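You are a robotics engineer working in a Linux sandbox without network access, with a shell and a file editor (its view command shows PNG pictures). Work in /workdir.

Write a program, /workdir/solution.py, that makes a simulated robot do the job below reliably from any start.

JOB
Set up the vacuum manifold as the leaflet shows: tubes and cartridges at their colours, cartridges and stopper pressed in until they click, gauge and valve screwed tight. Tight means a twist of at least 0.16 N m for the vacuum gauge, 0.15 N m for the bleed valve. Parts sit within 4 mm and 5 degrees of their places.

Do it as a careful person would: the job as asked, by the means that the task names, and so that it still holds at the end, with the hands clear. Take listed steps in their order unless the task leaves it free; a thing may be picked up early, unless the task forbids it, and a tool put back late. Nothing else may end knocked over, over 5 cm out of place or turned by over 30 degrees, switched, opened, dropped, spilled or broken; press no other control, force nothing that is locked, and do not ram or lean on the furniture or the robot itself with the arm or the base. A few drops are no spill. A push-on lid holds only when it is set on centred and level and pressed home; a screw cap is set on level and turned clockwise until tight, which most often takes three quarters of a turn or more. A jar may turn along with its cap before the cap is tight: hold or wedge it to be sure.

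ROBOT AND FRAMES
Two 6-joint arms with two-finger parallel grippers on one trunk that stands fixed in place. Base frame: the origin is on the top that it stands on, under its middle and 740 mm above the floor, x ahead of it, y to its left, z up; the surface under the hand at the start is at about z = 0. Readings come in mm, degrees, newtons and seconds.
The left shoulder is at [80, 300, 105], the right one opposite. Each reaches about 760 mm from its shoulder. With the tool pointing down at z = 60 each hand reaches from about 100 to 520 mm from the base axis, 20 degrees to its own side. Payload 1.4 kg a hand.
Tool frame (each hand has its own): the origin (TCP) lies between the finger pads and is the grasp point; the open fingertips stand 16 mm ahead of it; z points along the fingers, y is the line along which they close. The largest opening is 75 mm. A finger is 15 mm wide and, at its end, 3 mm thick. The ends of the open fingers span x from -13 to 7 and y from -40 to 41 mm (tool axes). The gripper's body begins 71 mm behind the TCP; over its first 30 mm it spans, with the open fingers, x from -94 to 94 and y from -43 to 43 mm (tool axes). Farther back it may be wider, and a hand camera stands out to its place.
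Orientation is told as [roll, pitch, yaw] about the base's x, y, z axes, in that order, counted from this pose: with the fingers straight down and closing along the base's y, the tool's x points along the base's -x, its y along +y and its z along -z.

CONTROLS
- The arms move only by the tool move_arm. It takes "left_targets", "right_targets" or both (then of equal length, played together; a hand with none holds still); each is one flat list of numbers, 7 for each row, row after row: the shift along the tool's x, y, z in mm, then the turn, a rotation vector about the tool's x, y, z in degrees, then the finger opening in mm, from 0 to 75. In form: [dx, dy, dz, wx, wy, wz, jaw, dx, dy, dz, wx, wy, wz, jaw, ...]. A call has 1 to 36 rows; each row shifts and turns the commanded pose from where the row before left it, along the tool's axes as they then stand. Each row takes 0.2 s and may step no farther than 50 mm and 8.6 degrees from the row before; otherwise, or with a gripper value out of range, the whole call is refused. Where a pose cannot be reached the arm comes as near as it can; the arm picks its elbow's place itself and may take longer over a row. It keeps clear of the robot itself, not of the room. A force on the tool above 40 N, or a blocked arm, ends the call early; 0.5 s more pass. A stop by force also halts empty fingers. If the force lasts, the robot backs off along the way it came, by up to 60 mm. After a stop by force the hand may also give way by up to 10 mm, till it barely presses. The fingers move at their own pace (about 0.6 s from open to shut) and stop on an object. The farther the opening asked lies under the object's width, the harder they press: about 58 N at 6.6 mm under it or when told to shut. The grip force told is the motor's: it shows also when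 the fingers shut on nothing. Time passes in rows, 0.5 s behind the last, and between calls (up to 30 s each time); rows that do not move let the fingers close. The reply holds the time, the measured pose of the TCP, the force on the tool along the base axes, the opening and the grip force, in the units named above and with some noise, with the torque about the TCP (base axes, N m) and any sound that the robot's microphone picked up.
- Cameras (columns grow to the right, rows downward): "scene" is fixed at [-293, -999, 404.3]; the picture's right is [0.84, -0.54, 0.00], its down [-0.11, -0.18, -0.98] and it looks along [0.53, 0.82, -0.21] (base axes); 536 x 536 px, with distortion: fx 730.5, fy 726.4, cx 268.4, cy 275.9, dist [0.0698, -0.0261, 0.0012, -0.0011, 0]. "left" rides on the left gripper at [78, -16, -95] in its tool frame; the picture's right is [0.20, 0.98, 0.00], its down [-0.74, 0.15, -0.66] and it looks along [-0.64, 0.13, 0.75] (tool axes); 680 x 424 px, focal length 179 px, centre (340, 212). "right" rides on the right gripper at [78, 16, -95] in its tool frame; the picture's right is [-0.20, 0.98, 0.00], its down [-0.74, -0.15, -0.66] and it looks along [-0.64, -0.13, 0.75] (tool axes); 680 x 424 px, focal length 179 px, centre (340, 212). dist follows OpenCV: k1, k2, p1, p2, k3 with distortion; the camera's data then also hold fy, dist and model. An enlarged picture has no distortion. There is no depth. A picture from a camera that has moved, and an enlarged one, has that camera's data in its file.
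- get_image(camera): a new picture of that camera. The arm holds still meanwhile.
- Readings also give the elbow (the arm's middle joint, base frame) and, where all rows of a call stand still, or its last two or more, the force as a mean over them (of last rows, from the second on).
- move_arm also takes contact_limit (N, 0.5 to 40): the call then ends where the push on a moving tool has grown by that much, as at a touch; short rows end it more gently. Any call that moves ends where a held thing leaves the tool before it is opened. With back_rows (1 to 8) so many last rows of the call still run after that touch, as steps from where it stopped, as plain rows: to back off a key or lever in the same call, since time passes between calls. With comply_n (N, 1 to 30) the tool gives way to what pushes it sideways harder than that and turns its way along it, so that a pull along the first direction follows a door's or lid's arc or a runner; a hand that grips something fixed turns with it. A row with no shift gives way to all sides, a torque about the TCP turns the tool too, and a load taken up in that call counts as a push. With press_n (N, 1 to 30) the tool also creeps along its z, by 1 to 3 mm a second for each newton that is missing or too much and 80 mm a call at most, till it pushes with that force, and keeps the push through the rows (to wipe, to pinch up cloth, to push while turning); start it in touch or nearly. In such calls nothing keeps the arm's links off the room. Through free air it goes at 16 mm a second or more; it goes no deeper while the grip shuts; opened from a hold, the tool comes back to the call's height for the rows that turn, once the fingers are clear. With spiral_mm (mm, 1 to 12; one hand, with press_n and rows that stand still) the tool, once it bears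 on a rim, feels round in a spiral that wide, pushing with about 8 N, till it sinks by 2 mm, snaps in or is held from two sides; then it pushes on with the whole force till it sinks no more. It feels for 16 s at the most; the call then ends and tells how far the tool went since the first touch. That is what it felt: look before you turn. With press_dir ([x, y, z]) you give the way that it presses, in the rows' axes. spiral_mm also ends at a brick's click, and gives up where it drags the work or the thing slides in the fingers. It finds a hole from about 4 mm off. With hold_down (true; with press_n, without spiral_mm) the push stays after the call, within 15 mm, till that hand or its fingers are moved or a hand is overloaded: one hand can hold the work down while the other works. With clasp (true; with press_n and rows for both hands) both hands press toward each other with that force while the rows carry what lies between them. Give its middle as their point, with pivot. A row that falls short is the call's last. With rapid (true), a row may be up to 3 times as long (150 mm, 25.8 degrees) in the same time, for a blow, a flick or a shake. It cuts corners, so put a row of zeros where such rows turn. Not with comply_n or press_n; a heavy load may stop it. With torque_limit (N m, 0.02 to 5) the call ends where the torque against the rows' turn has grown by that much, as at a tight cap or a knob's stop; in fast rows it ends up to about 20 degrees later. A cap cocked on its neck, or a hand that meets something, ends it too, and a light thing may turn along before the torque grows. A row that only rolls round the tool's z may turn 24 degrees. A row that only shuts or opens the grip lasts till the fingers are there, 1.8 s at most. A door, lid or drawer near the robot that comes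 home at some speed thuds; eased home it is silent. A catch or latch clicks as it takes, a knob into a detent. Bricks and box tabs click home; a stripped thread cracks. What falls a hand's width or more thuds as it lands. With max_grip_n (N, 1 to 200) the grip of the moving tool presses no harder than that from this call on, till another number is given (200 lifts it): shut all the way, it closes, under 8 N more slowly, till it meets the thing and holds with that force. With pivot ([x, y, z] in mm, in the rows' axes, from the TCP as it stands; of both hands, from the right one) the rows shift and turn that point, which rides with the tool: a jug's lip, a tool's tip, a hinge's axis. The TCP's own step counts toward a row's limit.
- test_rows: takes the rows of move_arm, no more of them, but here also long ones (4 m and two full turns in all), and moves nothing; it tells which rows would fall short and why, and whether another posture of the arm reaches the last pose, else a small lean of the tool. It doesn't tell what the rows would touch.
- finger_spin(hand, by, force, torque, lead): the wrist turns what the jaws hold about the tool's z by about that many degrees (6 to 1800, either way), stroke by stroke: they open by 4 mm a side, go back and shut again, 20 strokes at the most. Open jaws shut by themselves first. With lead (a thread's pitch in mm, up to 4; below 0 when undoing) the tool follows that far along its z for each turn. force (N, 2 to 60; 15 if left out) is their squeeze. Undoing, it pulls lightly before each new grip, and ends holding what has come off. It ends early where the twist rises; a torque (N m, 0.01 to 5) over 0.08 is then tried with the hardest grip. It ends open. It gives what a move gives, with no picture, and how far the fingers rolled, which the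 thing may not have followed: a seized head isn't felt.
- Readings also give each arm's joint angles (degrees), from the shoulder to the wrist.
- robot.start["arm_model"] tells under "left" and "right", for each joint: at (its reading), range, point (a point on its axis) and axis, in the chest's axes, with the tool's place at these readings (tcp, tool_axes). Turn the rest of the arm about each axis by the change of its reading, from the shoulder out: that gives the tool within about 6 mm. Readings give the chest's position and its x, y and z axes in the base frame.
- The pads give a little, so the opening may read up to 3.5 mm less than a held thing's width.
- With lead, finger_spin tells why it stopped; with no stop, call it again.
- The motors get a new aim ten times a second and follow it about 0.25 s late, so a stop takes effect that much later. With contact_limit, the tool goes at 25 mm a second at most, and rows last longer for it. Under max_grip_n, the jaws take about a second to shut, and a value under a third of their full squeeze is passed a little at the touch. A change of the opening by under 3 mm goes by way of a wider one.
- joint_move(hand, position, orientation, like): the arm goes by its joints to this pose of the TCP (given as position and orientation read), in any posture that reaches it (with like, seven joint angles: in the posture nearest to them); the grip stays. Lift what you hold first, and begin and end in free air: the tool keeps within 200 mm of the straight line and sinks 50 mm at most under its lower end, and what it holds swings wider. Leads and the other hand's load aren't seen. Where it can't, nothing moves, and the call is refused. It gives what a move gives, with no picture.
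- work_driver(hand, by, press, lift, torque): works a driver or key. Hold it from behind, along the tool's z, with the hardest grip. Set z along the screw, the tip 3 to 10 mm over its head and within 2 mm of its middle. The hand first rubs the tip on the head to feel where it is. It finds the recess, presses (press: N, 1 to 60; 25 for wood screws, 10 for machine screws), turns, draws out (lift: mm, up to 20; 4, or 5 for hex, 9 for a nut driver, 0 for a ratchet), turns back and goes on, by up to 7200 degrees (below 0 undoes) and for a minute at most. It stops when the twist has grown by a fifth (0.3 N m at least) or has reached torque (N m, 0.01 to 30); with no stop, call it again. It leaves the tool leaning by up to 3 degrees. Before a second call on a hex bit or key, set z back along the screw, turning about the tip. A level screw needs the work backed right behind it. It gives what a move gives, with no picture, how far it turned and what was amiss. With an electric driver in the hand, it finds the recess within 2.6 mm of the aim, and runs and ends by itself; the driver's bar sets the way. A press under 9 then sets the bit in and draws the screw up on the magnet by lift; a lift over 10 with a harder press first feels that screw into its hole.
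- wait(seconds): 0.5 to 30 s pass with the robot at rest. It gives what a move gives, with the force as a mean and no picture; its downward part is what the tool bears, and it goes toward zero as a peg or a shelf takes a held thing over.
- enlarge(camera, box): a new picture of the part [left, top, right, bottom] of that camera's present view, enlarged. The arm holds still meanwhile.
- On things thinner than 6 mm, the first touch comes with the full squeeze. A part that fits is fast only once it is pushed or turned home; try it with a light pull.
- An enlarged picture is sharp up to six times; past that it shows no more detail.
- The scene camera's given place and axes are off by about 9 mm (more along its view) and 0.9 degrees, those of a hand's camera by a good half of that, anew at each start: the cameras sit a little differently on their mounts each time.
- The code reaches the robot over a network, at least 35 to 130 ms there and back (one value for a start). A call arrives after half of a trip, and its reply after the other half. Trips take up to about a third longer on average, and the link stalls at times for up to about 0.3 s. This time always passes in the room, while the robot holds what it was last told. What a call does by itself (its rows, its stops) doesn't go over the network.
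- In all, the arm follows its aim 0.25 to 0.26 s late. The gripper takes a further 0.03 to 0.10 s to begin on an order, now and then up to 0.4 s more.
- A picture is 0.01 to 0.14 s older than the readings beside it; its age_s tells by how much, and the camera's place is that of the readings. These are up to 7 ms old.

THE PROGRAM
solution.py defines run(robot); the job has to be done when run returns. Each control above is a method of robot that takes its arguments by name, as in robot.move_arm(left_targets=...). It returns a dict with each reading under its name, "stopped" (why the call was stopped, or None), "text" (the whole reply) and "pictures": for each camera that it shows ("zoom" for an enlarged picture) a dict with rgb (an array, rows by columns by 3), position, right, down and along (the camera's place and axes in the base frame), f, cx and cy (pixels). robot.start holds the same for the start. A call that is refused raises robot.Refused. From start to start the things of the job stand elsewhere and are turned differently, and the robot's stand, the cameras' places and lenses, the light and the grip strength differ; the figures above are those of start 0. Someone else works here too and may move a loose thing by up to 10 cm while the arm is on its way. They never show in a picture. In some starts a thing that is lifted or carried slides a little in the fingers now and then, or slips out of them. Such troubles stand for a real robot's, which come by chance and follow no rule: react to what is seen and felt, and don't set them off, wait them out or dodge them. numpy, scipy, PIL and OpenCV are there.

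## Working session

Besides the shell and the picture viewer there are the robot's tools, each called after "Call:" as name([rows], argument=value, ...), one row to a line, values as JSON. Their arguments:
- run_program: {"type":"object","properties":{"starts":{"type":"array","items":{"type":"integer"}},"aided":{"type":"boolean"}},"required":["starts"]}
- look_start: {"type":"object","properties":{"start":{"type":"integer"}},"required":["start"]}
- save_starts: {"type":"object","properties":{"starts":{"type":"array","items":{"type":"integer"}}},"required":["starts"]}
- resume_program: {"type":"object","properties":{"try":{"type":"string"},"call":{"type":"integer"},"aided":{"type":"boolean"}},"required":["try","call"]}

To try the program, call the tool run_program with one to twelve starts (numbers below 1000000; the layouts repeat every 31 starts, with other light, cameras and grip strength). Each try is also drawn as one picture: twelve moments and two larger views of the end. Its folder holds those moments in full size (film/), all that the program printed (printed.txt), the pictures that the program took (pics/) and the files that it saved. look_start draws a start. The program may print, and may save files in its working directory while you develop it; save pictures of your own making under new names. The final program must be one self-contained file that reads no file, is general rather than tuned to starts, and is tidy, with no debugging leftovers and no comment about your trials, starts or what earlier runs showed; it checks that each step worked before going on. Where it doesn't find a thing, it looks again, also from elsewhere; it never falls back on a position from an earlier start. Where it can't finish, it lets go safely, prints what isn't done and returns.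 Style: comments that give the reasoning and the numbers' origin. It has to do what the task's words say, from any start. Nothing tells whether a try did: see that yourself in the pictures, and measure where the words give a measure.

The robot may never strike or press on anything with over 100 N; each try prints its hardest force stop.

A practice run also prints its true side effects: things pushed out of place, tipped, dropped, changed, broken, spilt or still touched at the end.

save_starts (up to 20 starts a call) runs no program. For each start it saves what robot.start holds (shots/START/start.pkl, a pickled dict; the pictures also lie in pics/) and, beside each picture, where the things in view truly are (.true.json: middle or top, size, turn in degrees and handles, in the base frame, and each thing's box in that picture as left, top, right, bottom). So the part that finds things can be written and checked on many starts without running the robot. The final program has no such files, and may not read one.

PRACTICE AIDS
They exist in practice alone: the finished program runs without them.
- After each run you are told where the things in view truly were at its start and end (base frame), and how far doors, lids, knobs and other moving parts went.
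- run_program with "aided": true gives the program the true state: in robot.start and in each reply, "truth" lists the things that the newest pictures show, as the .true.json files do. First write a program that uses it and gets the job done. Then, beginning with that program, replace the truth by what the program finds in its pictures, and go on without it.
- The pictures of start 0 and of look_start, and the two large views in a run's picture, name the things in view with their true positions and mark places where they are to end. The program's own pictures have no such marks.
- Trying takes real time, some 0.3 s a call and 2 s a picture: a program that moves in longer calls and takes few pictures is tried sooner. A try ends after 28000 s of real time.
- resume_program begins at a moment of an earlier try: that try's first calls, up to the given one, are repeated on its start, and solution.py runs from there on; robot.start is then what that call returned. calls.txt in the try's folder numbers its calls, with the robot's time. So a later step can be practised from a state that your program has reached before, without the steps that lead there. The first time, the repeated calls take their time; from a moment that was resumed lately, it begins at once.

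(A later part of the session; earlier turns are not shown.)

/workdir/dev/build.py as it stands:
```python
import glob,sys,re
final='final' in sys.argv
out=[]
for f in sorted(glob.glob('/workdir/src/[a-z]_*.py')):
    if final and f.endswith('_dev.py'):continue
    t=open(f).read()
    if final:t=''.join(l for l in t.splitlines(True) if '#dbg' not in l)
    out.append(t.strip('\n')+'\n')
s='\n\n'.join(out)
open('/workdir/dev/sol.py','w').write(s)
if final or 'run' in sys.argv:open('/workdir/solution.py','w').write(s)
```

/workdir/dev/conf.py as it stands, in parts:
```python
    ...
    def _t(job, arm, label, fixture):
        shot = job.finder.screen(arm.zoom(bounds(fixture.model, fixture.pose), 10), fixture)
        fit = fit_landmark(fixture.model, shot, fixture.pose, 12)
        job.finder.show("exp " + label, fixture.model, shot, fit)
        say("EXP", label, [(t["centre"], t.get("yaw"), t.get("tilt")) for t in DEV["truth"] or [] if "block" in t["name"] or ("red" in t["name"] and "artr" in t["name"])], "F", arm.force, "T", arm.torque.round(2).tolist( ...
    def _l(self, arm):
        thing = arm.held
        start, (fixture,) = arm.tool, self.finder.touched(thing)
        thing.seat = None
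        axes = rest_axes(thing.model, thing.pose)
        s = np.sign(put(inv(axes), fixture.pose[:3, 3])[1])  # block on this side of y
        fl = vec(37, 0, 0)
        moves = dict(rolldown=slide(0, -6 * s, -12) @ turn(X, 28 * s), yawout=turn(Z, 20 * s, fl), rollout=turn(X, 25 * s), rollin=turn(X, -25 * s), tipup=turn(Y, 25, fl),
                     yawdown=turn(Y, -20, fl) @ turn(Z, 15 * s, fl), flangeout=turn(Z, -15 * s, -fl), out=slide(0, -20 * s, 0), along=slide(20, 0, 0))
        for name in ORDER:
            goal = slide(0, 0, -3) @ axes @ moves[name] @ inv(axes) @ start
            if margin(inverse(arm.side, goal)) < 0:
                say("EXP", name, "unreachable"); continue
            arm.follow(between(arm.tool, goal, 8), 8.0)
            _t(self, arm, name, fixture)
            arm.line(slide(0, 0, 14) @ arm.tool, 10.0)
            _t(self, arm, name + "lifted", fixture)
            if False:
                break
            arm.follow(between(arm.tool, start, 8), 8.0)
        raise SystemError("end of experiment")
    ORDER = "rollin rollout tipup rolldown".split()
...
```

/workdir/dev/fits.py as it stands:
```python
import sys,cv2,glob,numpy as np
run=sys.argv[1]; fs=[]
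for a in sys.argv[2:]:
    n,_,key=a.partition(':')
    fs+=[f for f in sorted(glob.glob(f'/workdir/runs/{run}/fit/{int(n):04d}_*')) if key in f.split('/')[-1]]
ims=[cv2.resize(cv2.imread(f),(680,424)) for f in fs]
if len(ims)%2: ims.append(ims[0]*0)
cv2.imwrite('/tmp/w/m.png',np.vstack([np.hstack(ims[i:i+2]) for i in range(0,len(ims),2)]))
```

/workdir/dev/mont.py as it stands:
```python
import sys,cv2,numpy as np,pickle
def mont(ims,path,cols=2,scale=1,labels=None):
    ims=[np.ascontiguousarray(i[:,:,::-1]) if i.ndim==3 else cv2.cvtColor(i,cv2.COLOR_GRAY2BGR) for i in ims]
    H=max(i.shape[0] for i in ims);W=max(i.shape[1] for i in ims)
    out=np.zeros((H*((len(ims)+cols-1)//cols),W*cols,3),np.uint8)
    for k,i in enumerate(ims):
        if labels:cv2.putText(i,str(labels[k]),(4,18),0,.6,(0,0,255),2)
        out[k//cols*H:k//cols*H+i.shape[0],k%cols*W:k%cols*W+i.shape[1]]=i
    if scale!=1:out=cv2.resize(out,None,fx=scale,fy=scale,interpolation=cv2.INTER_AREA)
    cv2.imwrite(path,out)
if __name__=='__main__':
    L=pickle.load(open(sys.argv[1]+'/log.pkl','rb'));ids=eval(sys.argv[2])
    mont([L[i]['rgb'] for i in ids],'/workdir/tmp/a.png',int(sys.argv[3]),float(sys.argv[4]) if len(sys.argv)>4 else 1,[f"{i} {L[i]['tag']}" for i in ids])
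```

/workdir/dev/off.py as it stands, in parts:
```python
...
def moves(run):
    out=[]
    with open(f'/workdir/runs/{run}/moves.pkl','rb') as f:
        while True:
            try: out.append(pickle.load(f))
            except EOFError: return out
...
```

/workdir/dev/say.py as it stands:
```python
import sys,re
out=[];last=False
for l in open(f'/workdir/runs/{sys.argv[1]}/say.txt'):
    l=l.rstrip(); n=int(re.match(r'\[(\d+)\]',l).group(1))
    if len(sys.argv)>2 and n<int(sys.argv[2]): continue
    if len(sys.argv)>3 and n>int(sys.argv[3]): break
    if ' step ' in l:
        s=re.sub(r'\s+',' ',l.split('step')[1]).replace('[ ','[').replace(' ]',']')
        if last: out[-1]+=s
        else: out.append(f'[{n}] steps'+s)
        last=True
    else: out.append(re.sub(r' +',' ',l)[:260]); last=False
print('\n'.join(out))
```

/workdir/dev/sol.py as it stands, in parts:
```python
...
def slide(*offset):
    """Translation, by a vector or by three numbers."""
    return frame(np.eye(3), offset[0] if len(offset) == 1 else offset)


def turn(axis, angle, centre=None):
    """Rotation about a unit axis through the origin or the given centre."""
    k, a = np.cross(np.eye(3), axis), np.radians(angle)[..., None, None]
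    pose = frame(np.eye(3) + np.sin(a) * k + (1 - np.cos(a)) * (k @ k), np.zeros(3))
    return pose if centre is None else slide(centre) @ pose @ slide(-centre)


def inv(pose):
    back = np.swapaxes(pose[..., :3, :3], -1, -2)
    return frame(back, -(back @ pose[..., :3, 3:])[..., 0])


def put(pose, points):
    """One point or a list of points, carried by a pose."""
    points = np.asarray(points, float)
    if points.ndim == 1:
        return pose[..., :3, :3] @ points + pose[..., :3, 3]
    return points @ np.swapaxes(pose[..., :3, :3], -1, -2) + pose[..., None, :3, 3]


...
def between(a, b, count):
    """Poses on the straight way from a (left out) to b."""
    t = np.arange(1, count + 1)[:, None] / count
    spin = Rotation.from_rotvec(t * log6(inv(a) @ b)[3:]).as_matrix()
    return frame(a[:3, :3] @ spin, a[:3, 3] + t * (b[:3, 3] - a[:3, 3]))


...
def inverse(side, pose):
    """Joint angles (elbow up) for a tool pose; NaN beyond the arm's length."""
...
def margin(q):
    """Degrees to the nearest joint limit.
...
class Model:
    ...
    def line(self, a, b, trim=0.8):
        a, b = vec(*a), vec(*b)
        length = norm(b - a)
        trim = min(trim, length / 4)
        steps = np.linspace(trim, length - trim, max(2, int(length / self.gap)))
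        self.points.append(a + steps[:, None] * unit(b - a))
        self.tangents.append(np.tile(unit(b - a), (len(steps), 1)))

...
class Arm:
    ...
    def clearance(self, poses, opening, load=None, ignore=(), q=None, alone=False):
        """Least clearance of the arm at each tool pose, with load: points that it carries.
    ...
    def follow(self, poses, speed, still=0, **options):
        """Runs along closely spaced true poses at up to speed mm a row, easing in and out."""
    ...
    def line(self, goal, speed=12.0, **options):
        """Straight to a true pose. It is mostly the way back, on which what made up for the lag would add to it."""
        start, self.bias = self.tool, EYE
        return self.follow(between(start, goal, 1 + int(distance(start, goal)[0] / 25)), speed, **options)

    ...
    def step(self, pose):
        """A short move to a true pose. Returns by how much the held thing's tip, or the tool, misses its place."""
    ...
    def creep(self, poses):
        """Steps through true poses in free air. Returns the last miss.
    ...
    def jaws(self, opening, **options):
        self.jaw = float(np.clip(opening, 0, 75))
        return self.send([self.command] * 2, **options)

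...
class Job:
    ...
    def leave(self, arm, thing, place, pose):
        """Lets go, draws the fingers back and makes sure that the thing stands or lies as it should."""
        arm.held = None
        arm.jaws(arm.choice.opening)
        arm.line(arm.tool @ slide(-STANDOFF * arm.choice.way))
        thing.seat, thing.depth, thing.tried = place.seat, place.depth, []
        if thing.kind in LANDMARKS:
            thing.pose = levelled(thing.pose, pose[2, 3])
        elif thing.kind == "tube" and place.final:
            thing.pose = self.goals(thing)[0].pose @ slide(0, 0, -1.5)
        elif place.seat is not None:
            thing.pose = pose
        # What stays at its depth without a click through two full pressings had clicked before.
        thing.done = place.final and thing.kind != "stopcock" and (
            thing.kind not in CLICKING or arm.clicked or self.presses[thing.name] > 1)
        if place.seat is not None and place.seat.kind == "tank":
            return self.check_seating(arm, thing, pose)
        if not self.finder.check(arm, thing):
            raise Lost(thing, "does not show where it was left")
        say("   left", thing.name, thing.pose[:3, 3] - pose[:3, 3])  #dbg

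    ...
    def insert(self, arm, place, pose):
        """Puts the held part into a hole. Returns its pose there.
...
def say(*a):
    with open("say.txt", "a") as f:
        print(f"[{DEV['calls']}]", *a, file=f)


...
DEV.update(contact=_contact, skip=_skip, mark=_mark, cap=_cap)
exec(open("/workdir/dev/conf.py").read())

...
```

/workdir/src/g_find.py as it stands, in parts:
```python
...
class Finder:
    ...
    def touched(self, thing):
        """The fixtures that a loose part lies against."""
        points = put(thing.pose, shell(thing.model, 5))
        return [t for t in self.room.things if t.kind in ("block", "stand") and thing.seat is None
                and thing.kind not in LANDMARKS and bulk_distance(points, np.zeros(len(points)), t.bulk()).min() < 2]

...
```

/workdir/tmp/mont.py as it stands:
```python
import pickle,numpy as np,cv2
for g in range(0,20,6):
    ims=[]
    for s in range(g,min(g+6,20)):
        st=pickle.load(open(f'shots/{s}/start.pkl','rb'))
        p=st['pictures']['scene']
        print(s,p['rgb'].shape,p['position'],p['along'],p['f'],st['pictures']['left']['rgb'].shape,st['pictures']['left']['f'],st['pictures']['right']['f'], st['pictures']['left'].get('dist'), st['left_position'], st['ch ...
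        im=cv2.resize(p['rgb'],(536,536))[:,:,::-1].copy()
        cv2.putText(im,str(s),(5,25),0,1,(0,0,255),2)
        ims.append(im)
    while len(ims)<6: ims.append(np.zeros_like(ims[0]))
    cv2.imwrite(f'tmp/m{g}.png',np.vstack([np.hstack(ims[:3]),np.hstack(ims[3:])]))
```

Call:
resume_program(try="031_start8", call=977, aided=true)

```text
start 8: the program ran to its end; ended at 1505 s after 24 calls; force stops 0; side effects: vm fittings is still touched; vm cartridge0 is still touched; picture: runs/034_start8/film.png
truly, at the start (base frame, mm): collection rack middle [170.0, 111.0, 53.0], turned -59.0 degrees; manifold lid middle [432.0, 332.0, 22.0], turned -81.0 degrees; red collection tube middle [466.0, -301.0, 54.0], turned -94.0 degrees; stopcock middle [432.0, 26.0, 6.0], turned -99.0 degrees; yellow collection tube middle [460.0, -389.0, 54.0], turned -94.0 degrees; stopcock middle [444.0, -61.0, 6.0], turned 34.0 degrees; green collection tube middle [472.0, -213.0, 54.0], turned -94.0 degrees; stopcock middle [223.0, -65.0, 6.0], turned -49.0 degrees; blue collection tube middle [463.0, -345.0, 54.0], turned -94.0 degrees; stopcock middle [392.0, -213.0, 6.0], turned -6.0 degrees; purple collection tube middle [469.0, -257.0, 54.0], turned -94.0 degrees; stopcock middle [495.0, -162.0, 6.0], turned -118.0 degrees; red cartridge middle [327.0, -203.0, 31.0], turned 168.0 degrees; yellow cartridge middle [414.0, -151.0, 9.0], turned -92.0 degrees; green cartridge middle [412.0, -385.0, 42.0], turned 86.0 degrees; blue cartridge middle [421.0, -254.0, 42.0], turned 86.0 degrees
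truly, at the end (base frame, mm): collection rack middle [328.0, 10.0, 61.0], turned -90.0 degrees; manifold lid middle [328.0, 11.0, 138.0], turned -90.0 degrees; stopcock middle [309.0, 28.0, 140.0], turned -91.0 degrees; stopcock middle [309.0, -6.0, 140.0], turned -90.0 degrees; green collection tube middle [309.0, 27.0, 61.0], turned -39.0 degrees; stopcock middle [309.0, -40.0, 140.0], turned -90.0 degrees; stopcock middle [309.0, 61.0, 140.0], turned -91.0 degrees; purple collection tube middle [310.0, -41.0, 61.0], turned -21.0 degrees; stopcock middle [309.0, 95.0, 140.0], turned -90.0 degrees; red cartridge middle [333.0, -209.0, 31.0], turned 165.0 degrees; yellow cartridge middle [307.0, 62.0, 194.0], turned 99.0 degrees; green cartridge middle [309.0, 28.0, 194.0], turned 139.0 degrees; blue cartridge middle [309.0, -6.0, 194.0], turned 111.0 degrees; purple cartridge middle [309.0, -40.0, 194.0], turned 111.0 degrees; port stopper middle [309.0, -74.0, 136.0], turned 50.0 degrees; vacuum gauge middle [352.0, 87.0, 150.0], turned 66.0 degrees
Traceback (most recent call last):
  File "solution.py", line 3324, in run
    job.assemble()
    ~~~~~~~~~~~~^^
  File "solution.py", line 3116, in assemble
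    self.complete(kinds)
    ~~~~~~~~~~~~~^^^^^^^
  File "solution.py", line 3080, in complete
    self.advance(thing)
    ~~~~~~~~~~~~^^^^^^^
  File "solution.py", line 3012, in advance
    self.lift(arm)
    ~~~~~~~~~^^^^^
  File "<string>", line 30, in _l
SystemError: end of experiment
CHECKPOINT end call 1001 cpu 5 {'move_arm': (17, 53, 128), 'enlarge': (7, 10, 0)}
not done: ['red cartridge'] rss 173
```

```bash
cd /workdir; python3 dev/say.py 034_start8 0 2000 | grep "EXP\|along \|plan\|stop" | cut -c1-260 | head -70; python3 dev/fits.py 034_start8 303 304 305 306 307 308 309 310
```

```text
[977] plan red cartridge 17.9 hops 2 right slant -105 w 15.5 24.5 first 2.0
[988] EXP rollin [([324.0, -203.0, 34.0], 167.0, 91)] F [-2.8 -8.9 20.9] T [-0.49, 0.58, 0.14] 14.7 block 1.0 [-0.9 0.9 -1.6] [-0.3 -0.1 0.2]
[990] EXP rollinlifted [([323.0, -203.0, 43.0], 168.0, 92)] F [-1.1 -0.5 -5.7] T [0.05, -0.15, 0.05] 14.7 block 0.94 [0.2 0.3 4.8] [ 2.8 1. -0. ]
[993] EXP rollout [([331.0, -205.0, 28.0], 166.0, 90)] F [-3.3 -2.9 2.5] T [0.09, -0.17, -0.08] 14.5 block 0.9 [-1.3 0.2 0.7] [-0.7 -0.2 -0.3]
[995] EXP rolloutlifted [([334.0, -208.0, 33.0], 166.0, 91)] F [ 0.2 0.7 -3.6] T [0.03, -0.06, 0.03] 14.5 block 0.88 [ 5.1 -2.5 6.1] [ 3.2 -0.2 -2.1]
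[996] EXP tipup unreachable
[998] EXP rolldown [([332.0, -207.0, 26.0], 165.0, 89)] F [-2.3 -7.7 13.7] T [-0.23, -0.91, -0.12] 14.7 block 0.89 [ 0.4 0.1 -0.1] [-0.5 -0.2 -1. ]
[1000] EXP rolldownlifted [([336.0, -209.0, 28.0], 166.0, 90)] F [-3.7 0.1 -3.5] T [-0.06, 0.0, -0.01] 14.5 block 0.88 [ 3.4 -2.2 1.7] [ 0.2 -0. -2.5]
```

```bash
cd /workdir; python3 - <<'E'
s=open('dev/conf.py').read()
i=s.index('        for name in ORDER:'); j=s.index('        raise SystemError')
s=s[:i]+'''        for roll, out, down in ((25, 3, 8), (25, 6, 16), (25, 8, 22), (10, 8, 22), (0, 8, 22), (0, 20, 20), (0, 20, -14)):
            goal = axes @ slide(0, -out * s, -down) @ turn(X, roll * s) @ inv(axes) @ start
            if margin(inverse(arm.side, goal)) < 0:
                say("EXP", roll, "unreachable"); continue
            r = arm.follow(between(arm.tool, goal, 4), 6.0)
            _t(self, arm, f"{roll} {out} {down}", fixture)
'''+s[j:]
open('dev/conf.py','w').write(s)
E
python3 dev/build.py run
```

```text
(no output)
```

Call:
resume_program(try="031_start8", call=977, aided=true)

```text
start 8: the program ran to its end; ended at 1485 s after 9 calls; force stops 0; side effects: vm cartridge0 is still touched; picture: runs/035_start8/film.png
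truly, at the start (base frame, mm): collection rack middle [170.0, 111.0, 53.0], turned -59.0 degrees; manifold lid middle [432.0, 332.0, 22.0], turned -81.0 degrees; red collection tube middle [466.0, -301.0, 54.0], turned -94.0 degrees; stopcock middle [432.0, 26.0, 6.0], turned -99.0 degrees; yellow collection tube middle [460.0, -389.0, 54.0], turned -94.0 degrees; stopcock middle [444.0, -61.0, 6.0], turned 34.0 degrees; green collection tube middle [472.0, -213.0, 54.0], turned -94.0 degrees; stopcock middle [223.0, -65.0, 6.0], turned -49.0 degrees; blue collection tube middle [463.0, -345.0, 54.0], turned -94.0 degrees; stopcock middle [392.0, -213.0, 6.0], turned -6.0 degrees; purple collection tube middle [469.0, -257.0, 54.0], turned -94.0 degrees; stopcock middle [495.0, -162.0, 6.0], turned -118.0 degrees; red cartridge middle [327.0, -203.0, 31.0], turned 168.0 degrees; yellow cartridge middle [414.0, -151.0, 9.0], turned -92.0 degrees; green cartridge middle [412.0, -385.0, 42.0], turned 86.0 degrees; blue cartridge middle [421.0, -254.0, 42.0], turned 86.0 degrees
truly, at the end (base frame, mm): collection rack middle [328.0, 10.0, 61.0], turned -90.0 degrees; manifold lid middle [328.0, 11.0, 138.0], turned -90.0 degrees; stopcock middle [309.0, 28.0, 140.0], turned -91.0 degrees; stopcock middle [309.0, -6.0, 140.0], turned -90.0 degrees; green collection tube middle [309.0, 27.0, 61.0], turned -39.0 degrees; stopcock middle [309.0, -40.0, 140.0], turned -90.0 degrees; stopcock middle [309.0, 61.0, 140.0], turned -91.0 degrees; purple collection tube middle [310.0, -41.0, 61.0], turned -21.0 degrees; stopcock middle [309.0, 95.0, 140.0], turned -90.0 degrees; red cartridge middle [327.0, -204.0, 31.0], turned 167.0 degrees; yellow cartridge middle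 [307.0, 62.0, 194.0], turned 99.0 degrees; green cartridge middle [309.0, 28.0, 194.0], turned 139.0 degrees; blue cartridge middle [309.0, -6.0, 194.0], turned 111.0 degrees; purple cartridge middle [309.0, -40.0, 194.0], turned 111.0 degrees; port stopper middle [309.0, -74.0, 136.0], turned 50.0 degrees; vacuum gauge middle [352.0, 87.0, 150.0], turned 66.0 degrees
Traceback (most recent call last):
  File "solution.py", line 3324, in run
    job.assemble()
    ~~~~~~~~~~~~^^
  File "solution.py", line 3116, in assemble
    self.complete(kinds)
    ~~~~~~~~~~~~~^^^^^^^
  File "solution.py", line 3080, in complete
    self.advance(thing)
    ~~~~~~~~~~~~^^^^^^^
  File "solution.py", line 3012, in advance
    self.lift(arm)
    ~~~~~~~~~^^^^^
  File "<string>", line 12, in _l
ValueError: not enough values to unpack (expected 1, got 0)
CHECKPOINT end call 986 cpu 4 {'move_arm': (8, 16, 58), 'enlarge': (1, 1, 0)}
not done: ['red cartridge'] rss 172
```

```bash
cd /workdir; python3 dev/say.py 035_start8 0 2000 | grep "EXP\|along \|plan\|stop" | cut -c1-260 | head -70; python3 dev/fits.py 035_start8 303 304 305 306 307 308 309 310
```

```text
[977] plan red cartridge 17.9 hops 2 right slant -105 w 15.5 24.5 first 2.0Traceback (most recent call last):
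  File "/workdir/dev/fits.py", line 8, in <module>
    cv2.imwrite('/tmp/w/m.png',np.vstack([np.hstack(ims[i:i+2]) for i in range(0,len(ims),2)]))
                               ~~~~~~~~~^^^^^^^^^^^^^^^^^^^^^^^^^^^^^^^^^^^^^^^^^^^^^^^^^^^^^^
    return _nx.concatenate(arrs, 0, dtype=dtype, casting=casting)
           ~~~~~~~~~~~~~~~^^^^^^^^^^^^^^^^^^^^^^^^^^^^^^^^^^^^^^^
ValueError: need at least one array to concatenate
```

View /tmp/w/m.png

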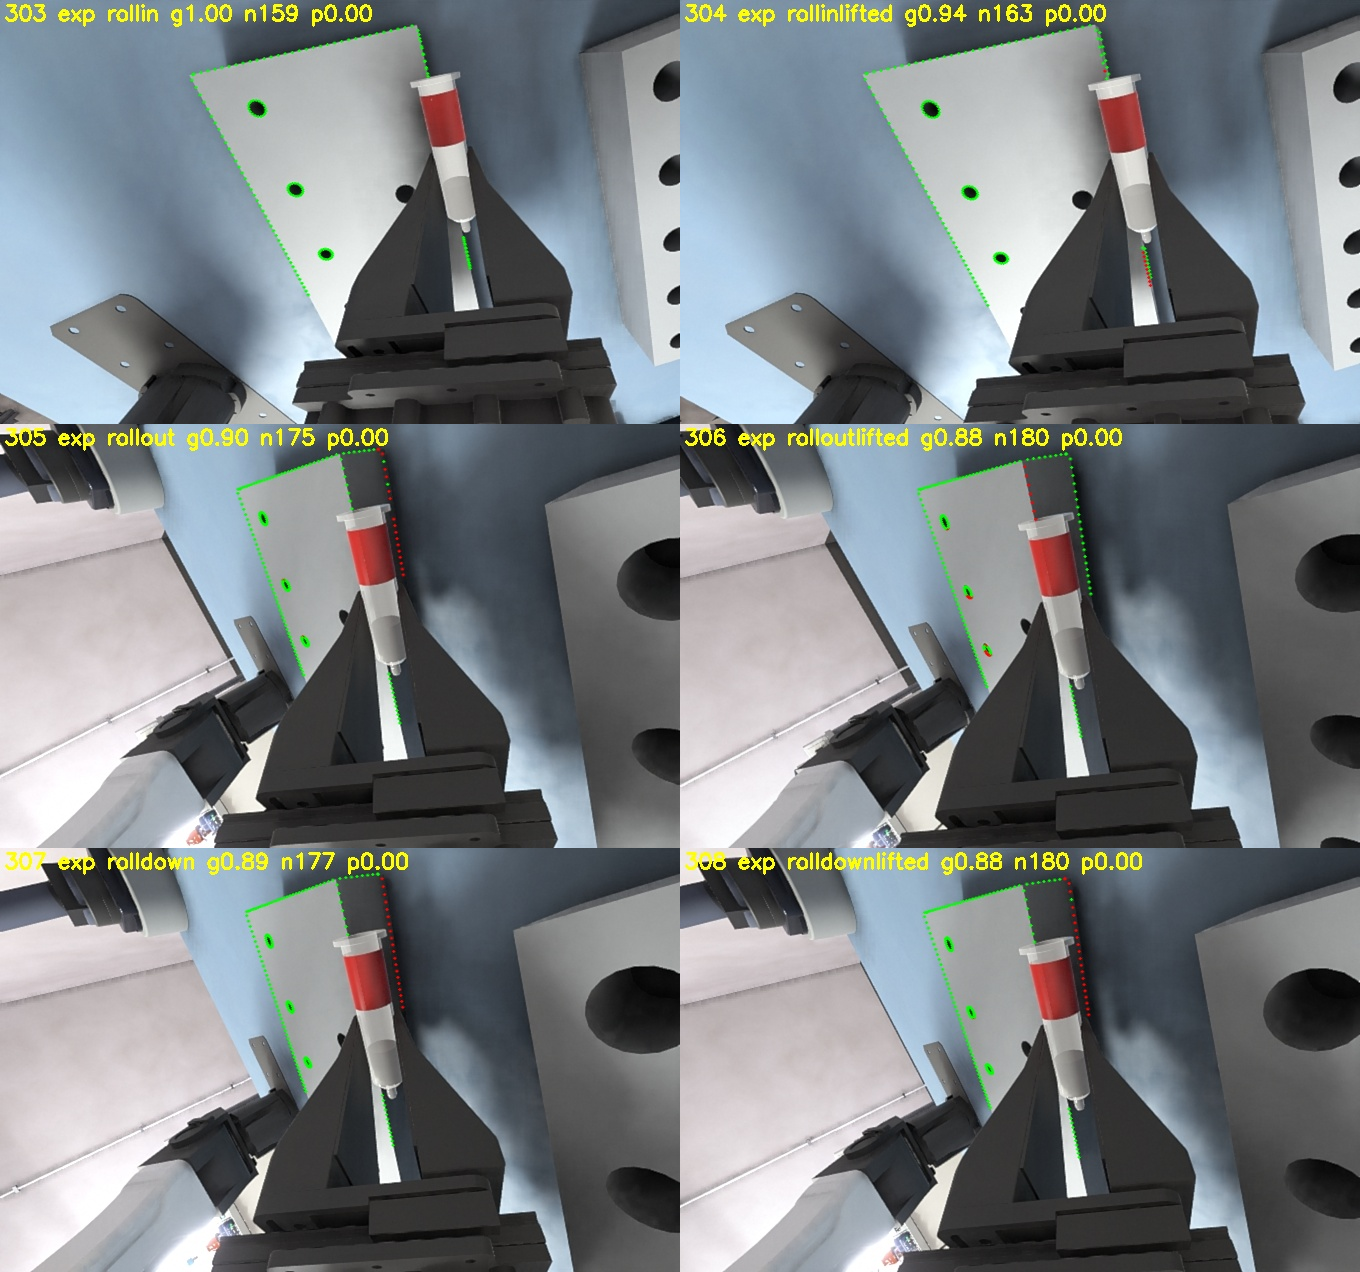

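```bash
cd /workdir; sed -i 's/t.bulk()).min() < 2\]/t.bulk()).min() < 5]/' src/g_find.py; python3 dev/build.py run
```

```text
(no output)
```

Call:
resume_program(try="031_start8", call=977, aided=true)

```text
start 8: the program ran to its end; ended at 1500 s after 23 calls; force stops 0; side effects: vm cartridge0 is still touched; picture: runs/036_start8/film.png
truly, at the start (base frame, mm): collection rack middle [170.0, 111.0, 53.0], turned -59.0 degrees; manifold lid middle [432.0, 332.0, 22.0], turned -81.0 degrees; red collection tube middle [466.0, -301.0, 54.0], turned -94.0 degrees; stopcock middle [432.0, 26.0, 6.0], turned -99.0 degrees; yellow collection tube middle [460.0, -389.0, 54.0], turned -94.0 degrees; stopcock middle [444.0, -61.0, 6.0], turned 34.0 degrees; green collection tube middle [472.0, -213.0, 54.0], turned -94.0 degrees; stopcock middle [223.0, -65.0, 6.0], turned -49.0 degrees; blue collection tube middle [463.0, -345.0, 54.0], turned -94.0 degrees; stopcock middle [392.0, -213.0, 6.0], turned -6.0 degrees; purple collection tube middle [469.0, -257.0, 54.0], turned -94.0 degrees; stopcock middle [495.0, -162.0, 6.0], turned -118.0 degrees; red cartridge middle [327.0, -203.0, 31.0], turned 168.0 degrees; yellow cartridge middle [414.0, -151.0, 9.0], turned -92.0 degrees; green cartridge middle [412.0, -385.0, 42.0], turned 86.0 degrees; blue cartridge middle [421.0, -254.0, 42.0], turned 86.0 degrees
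truly, at the end (base frame, mm): collection rack middle [328.0, 10.0, 61.0], turned -90.0 degrees; manifold lid middle [328.0, 11.0, 138.0], turned -90.0 degrees; stopcock middle [309.0, 28.0, 140.0], turned -91.0 degrees; stopcock middle [309.0, -6.0, 140.0], turned -90.0 degrees; green collection tube middle [309.0, 27.0, 61.0], turned -39.0 degrees; stopcock middle [309.0, -40.0, 140.0], turned -90.0 degrees; stopcock middle [309.0, 61.0, 140.0], turned -91.0 degrees; purple collection tube middle [310.0, -41.0, 61.0], turned -21.0 degrees; stopcock middle [309.0, 95.0, 140.0], turned -90.0 degrees; red cartridge middle [344.0, -210.0, 41.0], turned 167.0 degrees; yellow cartridge middle [307.0, 62.0, 194.0], turned 99.0 degrees; green cartridge middle [309.0, 28.0, 194.0], turned 139.0 degrees; blue cartridge middle [309.0, -6.0, 194.0], turned 111.0 degrees; purple cartridge middle [309.0, -40.0, 194.0], turned 111.0 degrees; port stopper middle [309.0, -74.0, 136.0], turned 50.0 degrees; vacuum gauge middle [352.0, 87.0, 150.0], turned 66.0 degrees
Traceback (most recent call last):
  File "solution.py", line 3324, in run
    job.assemble()
    ~~~~~~~~~~~~^^
  File "solution.py", line 3116, in assemble
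    self.complete(kinds)
    ~~~~~~~~~~~~~^^^^^^^
  File "solution.py", line 3080, in complete
    self.advance(thing)
    ~~~~~~~~~~~~^^^^^^^
  File "solution.py", line 3012, in advance
    self.lift(arm)
    ~~~~~~~~~^^^^^
  File "<string>", line 25, in _l
SystemError: end of experiment
CHECKPOINT end call 1000 cpu 5 {'move_arm': (15, 44, 109), 'enlarge': (8, 9, 0)}
not done: ['red cartridge'] rss 172
```

```bash
cd /workdir; python3 dev/say.py 036_start8 0 2000 | grep "EXP\|along \|plan\|stop" | cut -c1-260 | head -70
```

```text
[977] plan red cartridge 17.9 hops 2 right slant -105 w 15.5 24.5 first 2.0
[988] EXP 25 3 8 [([329.0, -204.0, 27.0], 167.0, 90)] F [-1.8 -2.4 5. ] T [0.08, -0.05, 0.05] 14.7 block 0.9 [-2.4 0.9 0.3] [-0.6 -0.2 0.3]
[990] EXP 25 6 16 [([329.0, -204.0, 27.0], 167.0, 89)] F [ 2.8 -6.7 9.8] T [0.08, 0.08, 0.25] 14.7 block 0.89 [-1.6 1.1 -0.4] [-0.5 -0.2 0.3]
[992] EXP 25 8 22 [([329.0, -204.0, 26.0], 167.0, 89)] F [ 4.9 -8.1 16.2] T [-0.05, 0.19, 0.34] 14.7 block 0.88 [-2.3 1.1 -1. ] [-0.6 -0.3 0.5]
[994] EXP 10 8 22 [([328.0, -203.0, 28.0], 167.0, 89)] F [ 7.4 -14.9 23.7] T [-0.08, 0.39, 0.33] 14.7 block 0.95 [-2.3 0.8 -2. ] [-0.3 -0.5 0.6]
[996] EXP 0 8 22 [([327.0, -203.0, 30.0], 167.0, 90)] F [ 3.4 -15.8 29.7] T [-0.3, 0.49, 0.35] 14.7 block 0.98 [-3.9 1.1 -3.8] [-0.8 -0.7 0.5]
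[998] EXP 0 20 20 [([327.0, -203.0, 30.0], 167.0, 90)] F [ -2.3 -12.2 22.7] T [0.02, 0.28, 0.15] 14.7 block 0.97 [ 0.1 0.5 -1.8] [ 0.2 -0.6 0.5]
[1000] EXP 0 20 -14 [([344.0, -210.0, 41.0], 167.0, 93)] F [-2.6 -0.6 -4.7] T [0.05, -0.08, 0.01] 14.7 block 0.96 [12.4 -2.8 6.1] [ 5.5 -0.2 -3.7]
```

```bash
cd /workdir; python3 - <<'E'
import sys; sys.path.insert(0,'dev')
from off import *
for m in moves('031_start8'):
    if 985<=m['call']<=1001:
        print(m['call'],m['read'][:3,3],'cmd',m['command'][:3,3],'z-axis',m['read'][:3,2].round(2).tolist(),'y',m['read'][:3,1].round(2).tolist(),'F',m['force'],m['stopped'],m['width'])
E
```

```text
985 [ 328.5 -206.9   41.3] cmd [ 328.1 -205.8   41.4] z-axis [-0.17, 0.31, -0.93] y [0.94, -0.23, -0.25] F [-0.3 -0.5  1.8] None 24.4
986 [ 327.  -206.4   40.7] cmd [ 328.1 -205.8   41.4] z-axis [-0.17, 0.32, -0.93] y [0.94, -0.23, -0.25] F [-4.7 -0.9  0. ] None 14.7
987 [ 329.1 -208.6   50.2] cmd [ 327.1 -206.4   54.7] z-axis [-0.16, 0.3, -0.94] y [0.94, -0.23, -0.24] F [-1.4 -0.6 -5.9] None 14.7
989 [ 330.5 -211.2   50.7] cmd [ 328.1 -211.6   52.4] z-axis [-0.16, 0.29, -0.94] y [0.95, -0.22, -0.22] F [-1.3  0.2 -3.6] None 14.7
990 [ 181.5 -427.7   41.7] cmd [ 189.1 -444.3   33. ] z-axis [-0.31, 0.03, -0.95] y [0.08, 1.0, 0.01] F [ 9.7  5.8 20.3] None 14.7
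992 [ 182.  -427.4   40.5] cmd [ 189.8 -443.9   28.2] z-axis [-0.41, 0.04, -0.91] y [0.06, 1.0, 0.02] F [ 7.1  5.1 22.6] None 14.7
993 [ 187.3 -418.2   39.8] cmd [ 197.4 -412.2   31.1] z-axis [-0.44, -0.11, -0.89] y [0.12, 0.98, -0.17] F [ 1.7 -3.5  3.1] None 14.7
995 [ 188.1 -417.8   38. ] cmd [ 198.  -412.1   26.2] z-axis [-0.53, -0.09, -0.84] y [0.12, 0.98, -0.18] F [-3.7 -0.1 11.7] None 14.7
996 [ 187.2 -417.1   36.3] cmd [ 206.7 -407.9   13.5] z-axis [-0.54, -0.1, -0.84] y [0.12, 0.98, -0.19] F [ 6.7 -4.3 20.2] None 14.7
997 [ 181.5 -426.5   42.9] cmd [ 177.9 -424.6   46. ] z-axis [0.37, 0.22, -0.9] y [0.66, -0.75, 0.08] F [0.3 1.4 1.7] None 14.5
998 [ 180.6 -429.9   30.6] cmd [ 176.7 -427.3   33.2] z-axis [0.39, 0.22, -0.89] y [0.58, -0.81, 0.05] F [0.5 1.  1.6] None 14.5
1000 [ 187.4 -428.1   31.6] cmd [ 184.  -425.5   33.7] z-axis [0.08, -0.03, -1.0] y [0.57, -0.82, 0.07] F [ 0.9 -1.6 -1.2] None 14.5
1001 [ 185.3 -425.4   29.8] cmd [ 181.2 -423.5   31.4] z-axis [0.06, -0.03, -1.0] y [0.57, -0.82, 0.05] F [ 0.2 -2.1  0. ] None 14.5
```

```bash
cd /workdir; python3 - <<'E'
s=open('dev/conf.py').read()
i=s.index('        for roll, out, down in'); j=s.index('        raise SystemError')
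s=s[:i]+'''        arm.jaws(0, max_grip_n=200)
        for sign in (-1, 1):
            poses = axes @ turn(Y, sign * np.arange(0, 61, 3)) @ inv(axes) @ start
            ok = np.cumprod((margin(inverse(arm.side, poses)) > 1) & (arm.clearance(poses, arm.width, ignore=(fixture,)) > 2)) > 0
            say("EXP range", sign, 3 * (ok.sum() - 1))
            if ok.sum() < 3: continue
            r = arm.follow(poses[ok], 12.0)
            _t(self, arm, f"pitch {sign}", fixture)
            arm.line(slide(0, 0, 16) @ arm.tool, 10.0)
            _t(self, arm, f"lifted", fixture)
            arm.follow(poses[ok][::-1], 12.0)
'''+s[j:]
open('dev/conf.py','w').write(s)
E
python3 dev/build.py run
```

```text
(no output)
```

Call:
resume_program(try="031_start8", call=977, aided=true)

```text
start 8: the program ran to its end; ended at 1496 s after 20 calls; force stops 0; side effects: vm cartridge0 is still touched; picture: runs/037_start8/film.png
truly, at the start (base frame, mm): collection rack middle [170.0, 111.0, 53.0], turned -59.0 degrees; manifold lid middle [432.0, 332.0, 22.0], turned -81.0 degrees; red collection tube middle [466.0, -301.0, 54.0], turned -94.0 degrees; stopcock middle [432.0, 26.0, 6.0], turned -99.0 degrees; yellow collection tube middle [460.0, -389.0, 54.0], turned -94.0 degrees; stopcock middle [444.0, -61.0, 6.0], turned 34.0 degrees; green collection tube middle [472.0, -213.0, 54.0], turned -94.0 degrees; stopcock middle [223.0, -65.0, 6.0], turned -49.0 degrees; blue collection tube middle [463.0, -345.0, 54.0], turned -94.0 degrees; stopcock middle [392.0, -213.0, 6.0], turned -6.0 degrees; purple collection tube middle [469.0, -257.0, 54.0], turned -94.0 degrees; stopcock middle [495.0, -162.0, 6.0], turned -118.0 degrees; red cartridge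 middle [327.0, -203.0, 31.0], turned 168.0 degrees; yellow cartridge middle [414.0, -151.0, 9.0], turned -92.0 degrees; green cartridge middle [412.0, -385.0, 42.0], turned 86.0 degrees; blue cartridge middle [421.0, -254.0, 42.0], turned 86.0 degrees
truly, at the end (base frame, mm): collection rack middle [328.0, 10.0, 61.0], turned -90.0 degrees; manifold lid middle [328.0, 11.0, 138.0], turned -90.0 degrees; stopcock middle [309.0, 28.0, 140.0], turned -91.0 degrees; stopcock middle [309.0, -6.0, 140.0], turned -90.0 degrees; green collection tube middle [309.0, 27.0, 61.0], turned -39.0 degrees; stopcock middle [309.0, -40.0, 140.0], turned -90.0 degrees; stopcock middle [309.0, 61.0, 140.0], turned -91.0 degrees; purple collection tube middle [310.0, -41.0, 61.0], turned -21.0 degrees; stopcock middle [309.0, 95.0, 140.0], turned -90.0 degrees; red cartridge middle [329.0, -204.0, 33.0], turned 165.0 degrees; yellow cartridge middle [307.0, 62.0, 194.0], turned 99.0 degrees; green cartridge middle [309.0, 28.0, 194.0], turned 139.0 degrees; blue cartridge middle [309.0, -6.0, 194.0], turned 111.0 degrees; purple cartridge middle [309.0, -40.0, 194.0], turned 111.0 degrees; port stopper middle [309.0, -74.0, 136.0], turned 50.0 degrees; vacuum gauge middle [352.0, 87.0, 150.0], turned 66.0 degrees
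Traceback (most recent call last):
  File "solution.py", line 3324, in run
    job.assemble()
    ~~~~~~~~~~~~^^
  File "solution.py", line 3116, in assemble
    self.complete(kinds)
    ~~~~~~~~~~~~~^^^^^^^
  File "solution.py", line 3080, in complete
    self.advance(thing)
    ~~~~~~~~~~~~^^^^^^^
  File "solution.py", line 3012, in advance
    self.lift(arm)
    ~~~~~~~~~^^^^^
  File "<string>", line 30, in _l
SystemError: end of experiment
CHECKPOINT end call 997 cpu 4 {'move_arm': (15, 36, 95), 'enlarge': (5, 6, 0)}
not done: ['red cartridge'] rss 173
```

```bash
cd /workdir; python3 dev/say.py 037_start8 0 2000 | grep "EXP\|along \|plan\|stop" | cut -c1-260 | head -70;  python3 dev/fits.py 037_start8 303 304 305 306
```

```text
[977] plan red cartridge 17.9 hops 2 right slant -105 w 15.5 24.5 first 2.0
[987] EXP range -1 27
[989] EXP pitch -1 [([328.0, -204.0, 31.0], 170.0, 89)] F [ 5. 2.2 20.8] T [-3.18, 1.04, 0.45] 14.9 block 0.99 [-2.9 0.2 -0.6] [-0.5 0. 0. ]
[991] EXP lifted [([328.0, -205.0, 39.0], 170.0, 90)] F [-0.3 0.6 -4.1] T [-0.03, -0.07, -0.13] 14.7 block 0.99 [-1.1 -1.2 5. ] [-0.2 1.6 0.2]
[992] EXP range 1 15
[994] EXP pitch 1 [([323.0, -200.0, 35.0], 168.0, 93)] F [ 0.3 -1.7 1.3] T [0.35, -0.07, 0.31] 14.7 block 0.97 [ 0. -0. 1.1] [ 0.3 -0.4 1.8]
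[996] EXP lifted [([327.0, -203.0, 45.0], 169.0, 94)] F [ 3.9 1.6 -4.4] T [0.04, -0.09, 0.0] 14.7 block 0.95 [2.6 0. 6.4] [ 5.8 0.1 -0.6]
```

```bash
cd /workdir; python3 - <<'E'
s=open('dev/conf.py').read()
i=s.index('        arm.jaws(0, max_grip_n=200)'); j=s.index('        raise SystemError')
s=s[:i]+'''        arm.held = None
        arm.jaws(arm.choice.opening)
        arm.line(slide(0, 0, 25) @ start)
        arm.jaws(0)
        rolls = axes @ turn(X, np.arange(-30, 31, 3)) @ inv(axes) @ start
        tool = rolls[abs(rolls[:, 2, 1]).argmin()]
        tool = slide(put(axes, (12, -1.5 * s, 8)) - put(tool, (1, 0, 16))) @ tool
        say("EXP margin", margin(inverse(arm.side, tool)))
        arm.creep([slide(0, 0, h) @ tool for h in (14, 9, 5, 2)])
        for down in (5, 12, 19, 26, 33):
            miss = arm.step(slide(0, 0, -down) @ tool)
            _t(self, arm, f"down {down} {miss}", fixture)
            if down - miss[2] > 14: break
        arm.line(slide(0, 0, 30) @ tool)
        arm.jaws(40)
        _t(self, arm, f"up", fixture)
'''+s[j:]
open('dev/conf.py','w').write(s)
E
python3 dev/build.py run
```

```text
(no output)
```

Call:
resume_program(try="031_start8", call=977, aided=true)

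```text
start 8: the program ran to its end; ended at 1499 s after 25 calls; force stops 0; side effects: none; picture: runs/038_start8/film.png
truly, at the start (base frame, mm): collection rack middle [170.0, 111.0, 53.0], turned -59.0 degrees; manifold lid middle [432.0, 332.0, 22.0], turned -81.0 degrees; red collection tube middle [466.0, -301.0, 54.0], turned -94.0 degrees; stopcock middle [432.0, 26.0, 6.0], turned -99.0 degrees; yellow collection tube middle [460.0, -389.0, 54.0], turned -94.0 degrees; stopcock middle [444.0, -61.0, 6.0], turned 34.0 degrees; green collection tube middle [472.0, -213.0, 54.0], turned -94.0 degrees; stopcock middle [223.0, -65.0, 6.0], turned -49.0 degrees; blue collection tube middle [463.0, -345.0, 54.0], turned -94.0 degrees; stopcock middle [392.0, -213.0, 6.0], turned -6.0 degrees; purple collection tube middle [469.0, -257.0, 54.0], turned -94.0 degrees; stopcock middle [495.0, -162.0, 6.0], turned -118.0 degrees; red cartridge middle [327.0, -203.0, 31.0], turned 168.0 degrees; yellow cartridge middle [414.0, -151.0, 9.0], turned -92.0 degrees; green cartridge middle [412.0, -385.0, 42.0], turned 86.0 degrees; blue cartridge middle [421.0, -254.0, 42.0], turned 86.0 degrees
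truly, at the end (base frame, mm): collection rack middle [328.0, 10.0, 61.0], turned -90.0 degrees; manifold lid middle [328.0, 11.0, 138.0], turned -90.0 degrees; stopcock middle [309.0, 28.0, 140.0], turned -91.0 degrees; stopcock middle [309.0, -6.0, 140.0], turned -90.0 degrees; green collection tube middle [309.0, 27.0, 61.0], turned -39.0 degrees; stopcock middle [309.0, -40.0, 140.0], turned -90.0 degrees; stopcock middle [309.0, 61.0, 140.0], turned -91.0 degrees; purple collection tube middle [310.0, -41.0, 61.0], turned -21.0 degrees; stopcock middle [309.0, 95.0, 140.0], turned -90.0 degrees; red cartridge middle [326.0, -202.0, 26.0], turned 168.0 degrees; yellow cartridge middle [307.0, 62.0, 194.0], turned 99.0 degrees; green cartridge middle [309.0, 28.0, 194.0], turned 139.0 degrees; blue cartridge middle [309.0, -6.0, 194.0], turned 111.0 degrees; purple cartridge middle [309.0, -40.0, 194.0], turned 111.0 degrees; port stopper middle [309.0, -74.0, 136.0], turned 50.0 degrees; vacuum gauge middle [352.0, 87.0, 150.0], turned 66.0 degrees
Traceback (most recent call last):
  File "solution.py", line 3324, in run
    job.assemble()
    ~~~~~~~~~~~~^^
  File "solution.py", line 3116, in assemble
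    self.complete(kinds)
    ~~~~~~~~~~~~~^^^^^^^
  File "solution.py", line 3080, in complete
    self.advance(thing)
    ~~~~~~~~~~~~^^^^^^^
  File "solution.py", line 3012, in advance
    self.lift(arm)
    ~~~~~~~~~^^^^^
  File "<string>", line 35, in _l
SystemError: end of experiment
CHECKPOINT end call 1002 cpu 4 {'move_arm': (20, 33, 90), 'enlarge': (5, 5, 0)}
not done: ['red cartridge'] rss 173
```

```bash
cd /workdir; python3 dev/say.py 038_start8 0 2000 | grep "EXP\|along \|plan\|stop" | cut -c1-260 | head -70
```

```text
[977] plan red cartridge 17.9 hops 2 right slant -105 w 15.5 24.5 first 2.0
[989] EXP margin 9.301251336272614
[995] EXP down 5 [1.2 0.2 3.3] [([328.0, -204.0, 29.0], 168.0, 88)] F [-1.7 -4.3 12.3] T [-0.07, 0.15, -0.01] 0.0 block 0.99 [-0.2 0.9 -0.2] [0.4 0.2 0.1]
[997] EXP down 12 [ 3.3 -0.2 5.6] [([329.0, -204.0, 25.0], 169.0, 85)] F [-1.4 -6.8 18.2] T [-0.13, 0.22, 0.06] 0.0 block 0.99 [-0.4 1.2 -0.6] [ 0.2 -0.1 0.3]
[999] EXP down 19 [8.5 0.2 2. ] [([327.0, -203.0, 26.0], 167.0, 90)] F [ 2.2 -2.2 3.8] T [0.02, -0.03, 0.01] 0.0 block 0.99 [-2.6 0.9 0.1] [0.2 0.1 0.6]
[1002] EXP up [([326.0, -202.0, 26.0], 168.0, 90)] F [-0.2 0.4 -0.1] T [0.01, 0.01, 0.03] 39.9 block 1.0 [-2.5 0.8 0.5] [ 0.4 -0. 1.1]
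```

```bash
cd /workdir; python3 - <<'E'
s=open('dev/conf.py').read()
i=s.index('        arm.jaws(0)\n'); j=s.index('        raise SystemError')
s=s[:i]+'''        arm.jaws(7)
        rolls = axes @ turn(X, np.arange(-30, 31, 3)) @ inv(axes) @ start
        level = rolls[abs(rolls[:, 2, 1]).argmin()]
        for x in (30, -22):
            tool = slide(put(axes, (x, -1.0 * s, 7)) - put(level, (1, 0, 16))) @ level
            say("EXP margin", margin(inverse(arm.side, tool)))
            arm.line(slide(0, 0, 20) @ tool)
            arm.creep([slide(0, 0, h) @ tool for h in (14, 9, 5, 2)])
            for down in (8, 16, 23, 29, 35):
                miss = arm.step(slide(0, 0, -down) @ tool)
                _t(self, arm, f"down {down} {miss}", fixture)
                if down - miss[2] > 18 or arm.force[2] > 27: break
            arm.line(slide(0, 0, 20) @ tool)
            _t(self, arm, f"up", fixture)
'''+s[j:]
open('dev/conf.py','w').write(s)
E
python3 dev/build.py run
```

```text
(no output)
```

Call:
resume_program(try="031_start8", call=977, aided=true)

```text
start 8: the program ran to its end; ended at 1581 s after 91 calls; force stops 1, the hardest at 43 N; side effects: none; picture: runs/039_start8/film.png
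truly, at the start (base frame, mm): collection rack middle [170.0, 111.0, 53.0], turned -59.0 degrees; manifold lid middle [432.0, 332.0, 22.0], turned -81.0 degrees; red collection tube middle [466.0, -301.0, 54.0], turned -94.0 degrees; stopcock middle [432.0, 26.0, 6.0], turned -99.0 degrees; yellow collection tube middle [460.0, -389.0, 54.0], turned -94.0 degrees; stopcock middle [444.0, -61.0, 6.0], turned 34.0 degrees; green collection tube middle [472.0, -213.0, 54.0], turned -94.0 degrees; stopcock middle [223.0, -65.0, 6.0], turned -49.0 degrees; blue collection tube middle [463.0, -345.0, 54.0], turned -94.0 degrees; stopcock middle [392.0, -213.0, 6.0], turned -6.0 degrees; purple collection tube middle [469.0, -257.0, 54.0], turned -94.0 degrees; stopcock middle [495.0, -162.0, 6.0], turned -118.0 degrees; red cartridge middle [327.0, -203.0, 31.0], turned 168.0 degrees; yellow cartridge middle [414.0, -151.0, 9.0], turned -92.0 degrees; green cartridge middle [412.0, -385.0, 42.0], turned 86.0 degrees; blue cartridge middle [421.0, -254.0, 42.0], turned 86.0 degrees
truly, at the end (base frame, mm): collection rack middle [328.0, 10.0, 61.0], turned -90.0 degrees; manifold lid middle [328.0, 11.0, 138.0], turned -90.0 degrees; stopcock middle [309.0, 28.0, 140.0], turned -91.0 degrees; stopcock middle [309.0, -6.0, 140.0], turned -90.0 degrees; green collection tube middle [309.0, 27.0, 61.0], turned -39.0 degrees; stopcock middle [309.0, -40.0, 140.0], turned -90.0 degrees; blue collection tube middle [309.0, -7.0, 61.0], turned 50.0 degrees; stopcock middle [309.0, 61.0, 140.0], turned -91.0 degrees; purple collection tube middle [310.0, -41.0, 61.0], turned -21.0 degrees; stopcock middle [309.0, 95.0, 140.0], turned -90.0 degrees; red cartridge middle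 [376.0, -218.0, 9.0], turned 156.0 degrees; yellow cartridge middle [307.0, 62.0, 194.0], turned 99.0 degrees; green cartridge middle [309.0, 28.0, 194.0], turned 139.0 degrees; blue cartridge middle [309.0, -6.0, 194.0], turned 111.0 degrees; purple cartridge middle [309.0, -40.0, 194.0], turned 111.0 degrees; port stopper middle [309.0, -74.0, 136.0], turned 50.0 degrees
1016 the right arm was stopped: stopped in row 2 (right hand): the force on the tool passed its limit at 43 N (the readings are from after the stop); the commanded pose is now the measured one
1019 the red cartridge does not show at its place
Traceback (most recent call last):
  File "solution.py", line 3324, in run
    job.assemble()
    ~~~~~~~~~~~~^^
  File "solution.py", line 3116, in assemble
    self.complete(kinds)
    ~~~~~~~~~~~~~^^^^^^^
  File "solution.py", line 3080, in complete
    self.advance(thing)
    ~~~~~~~~~~~~^^^^^^^
  File "solution.py", line 3012, in advance
    self.lift(arm)
    ~~~~~~~~~^^^^^
  File "<string>", line 36, in _l
SystemError: end of experiment
CHECKPOINT end call 1068 cpu 14 {'move_arm': (66, 113, 309), 'enlarge': (25, 24, 0)}
not done: ['red cartridge'] rss 175
```

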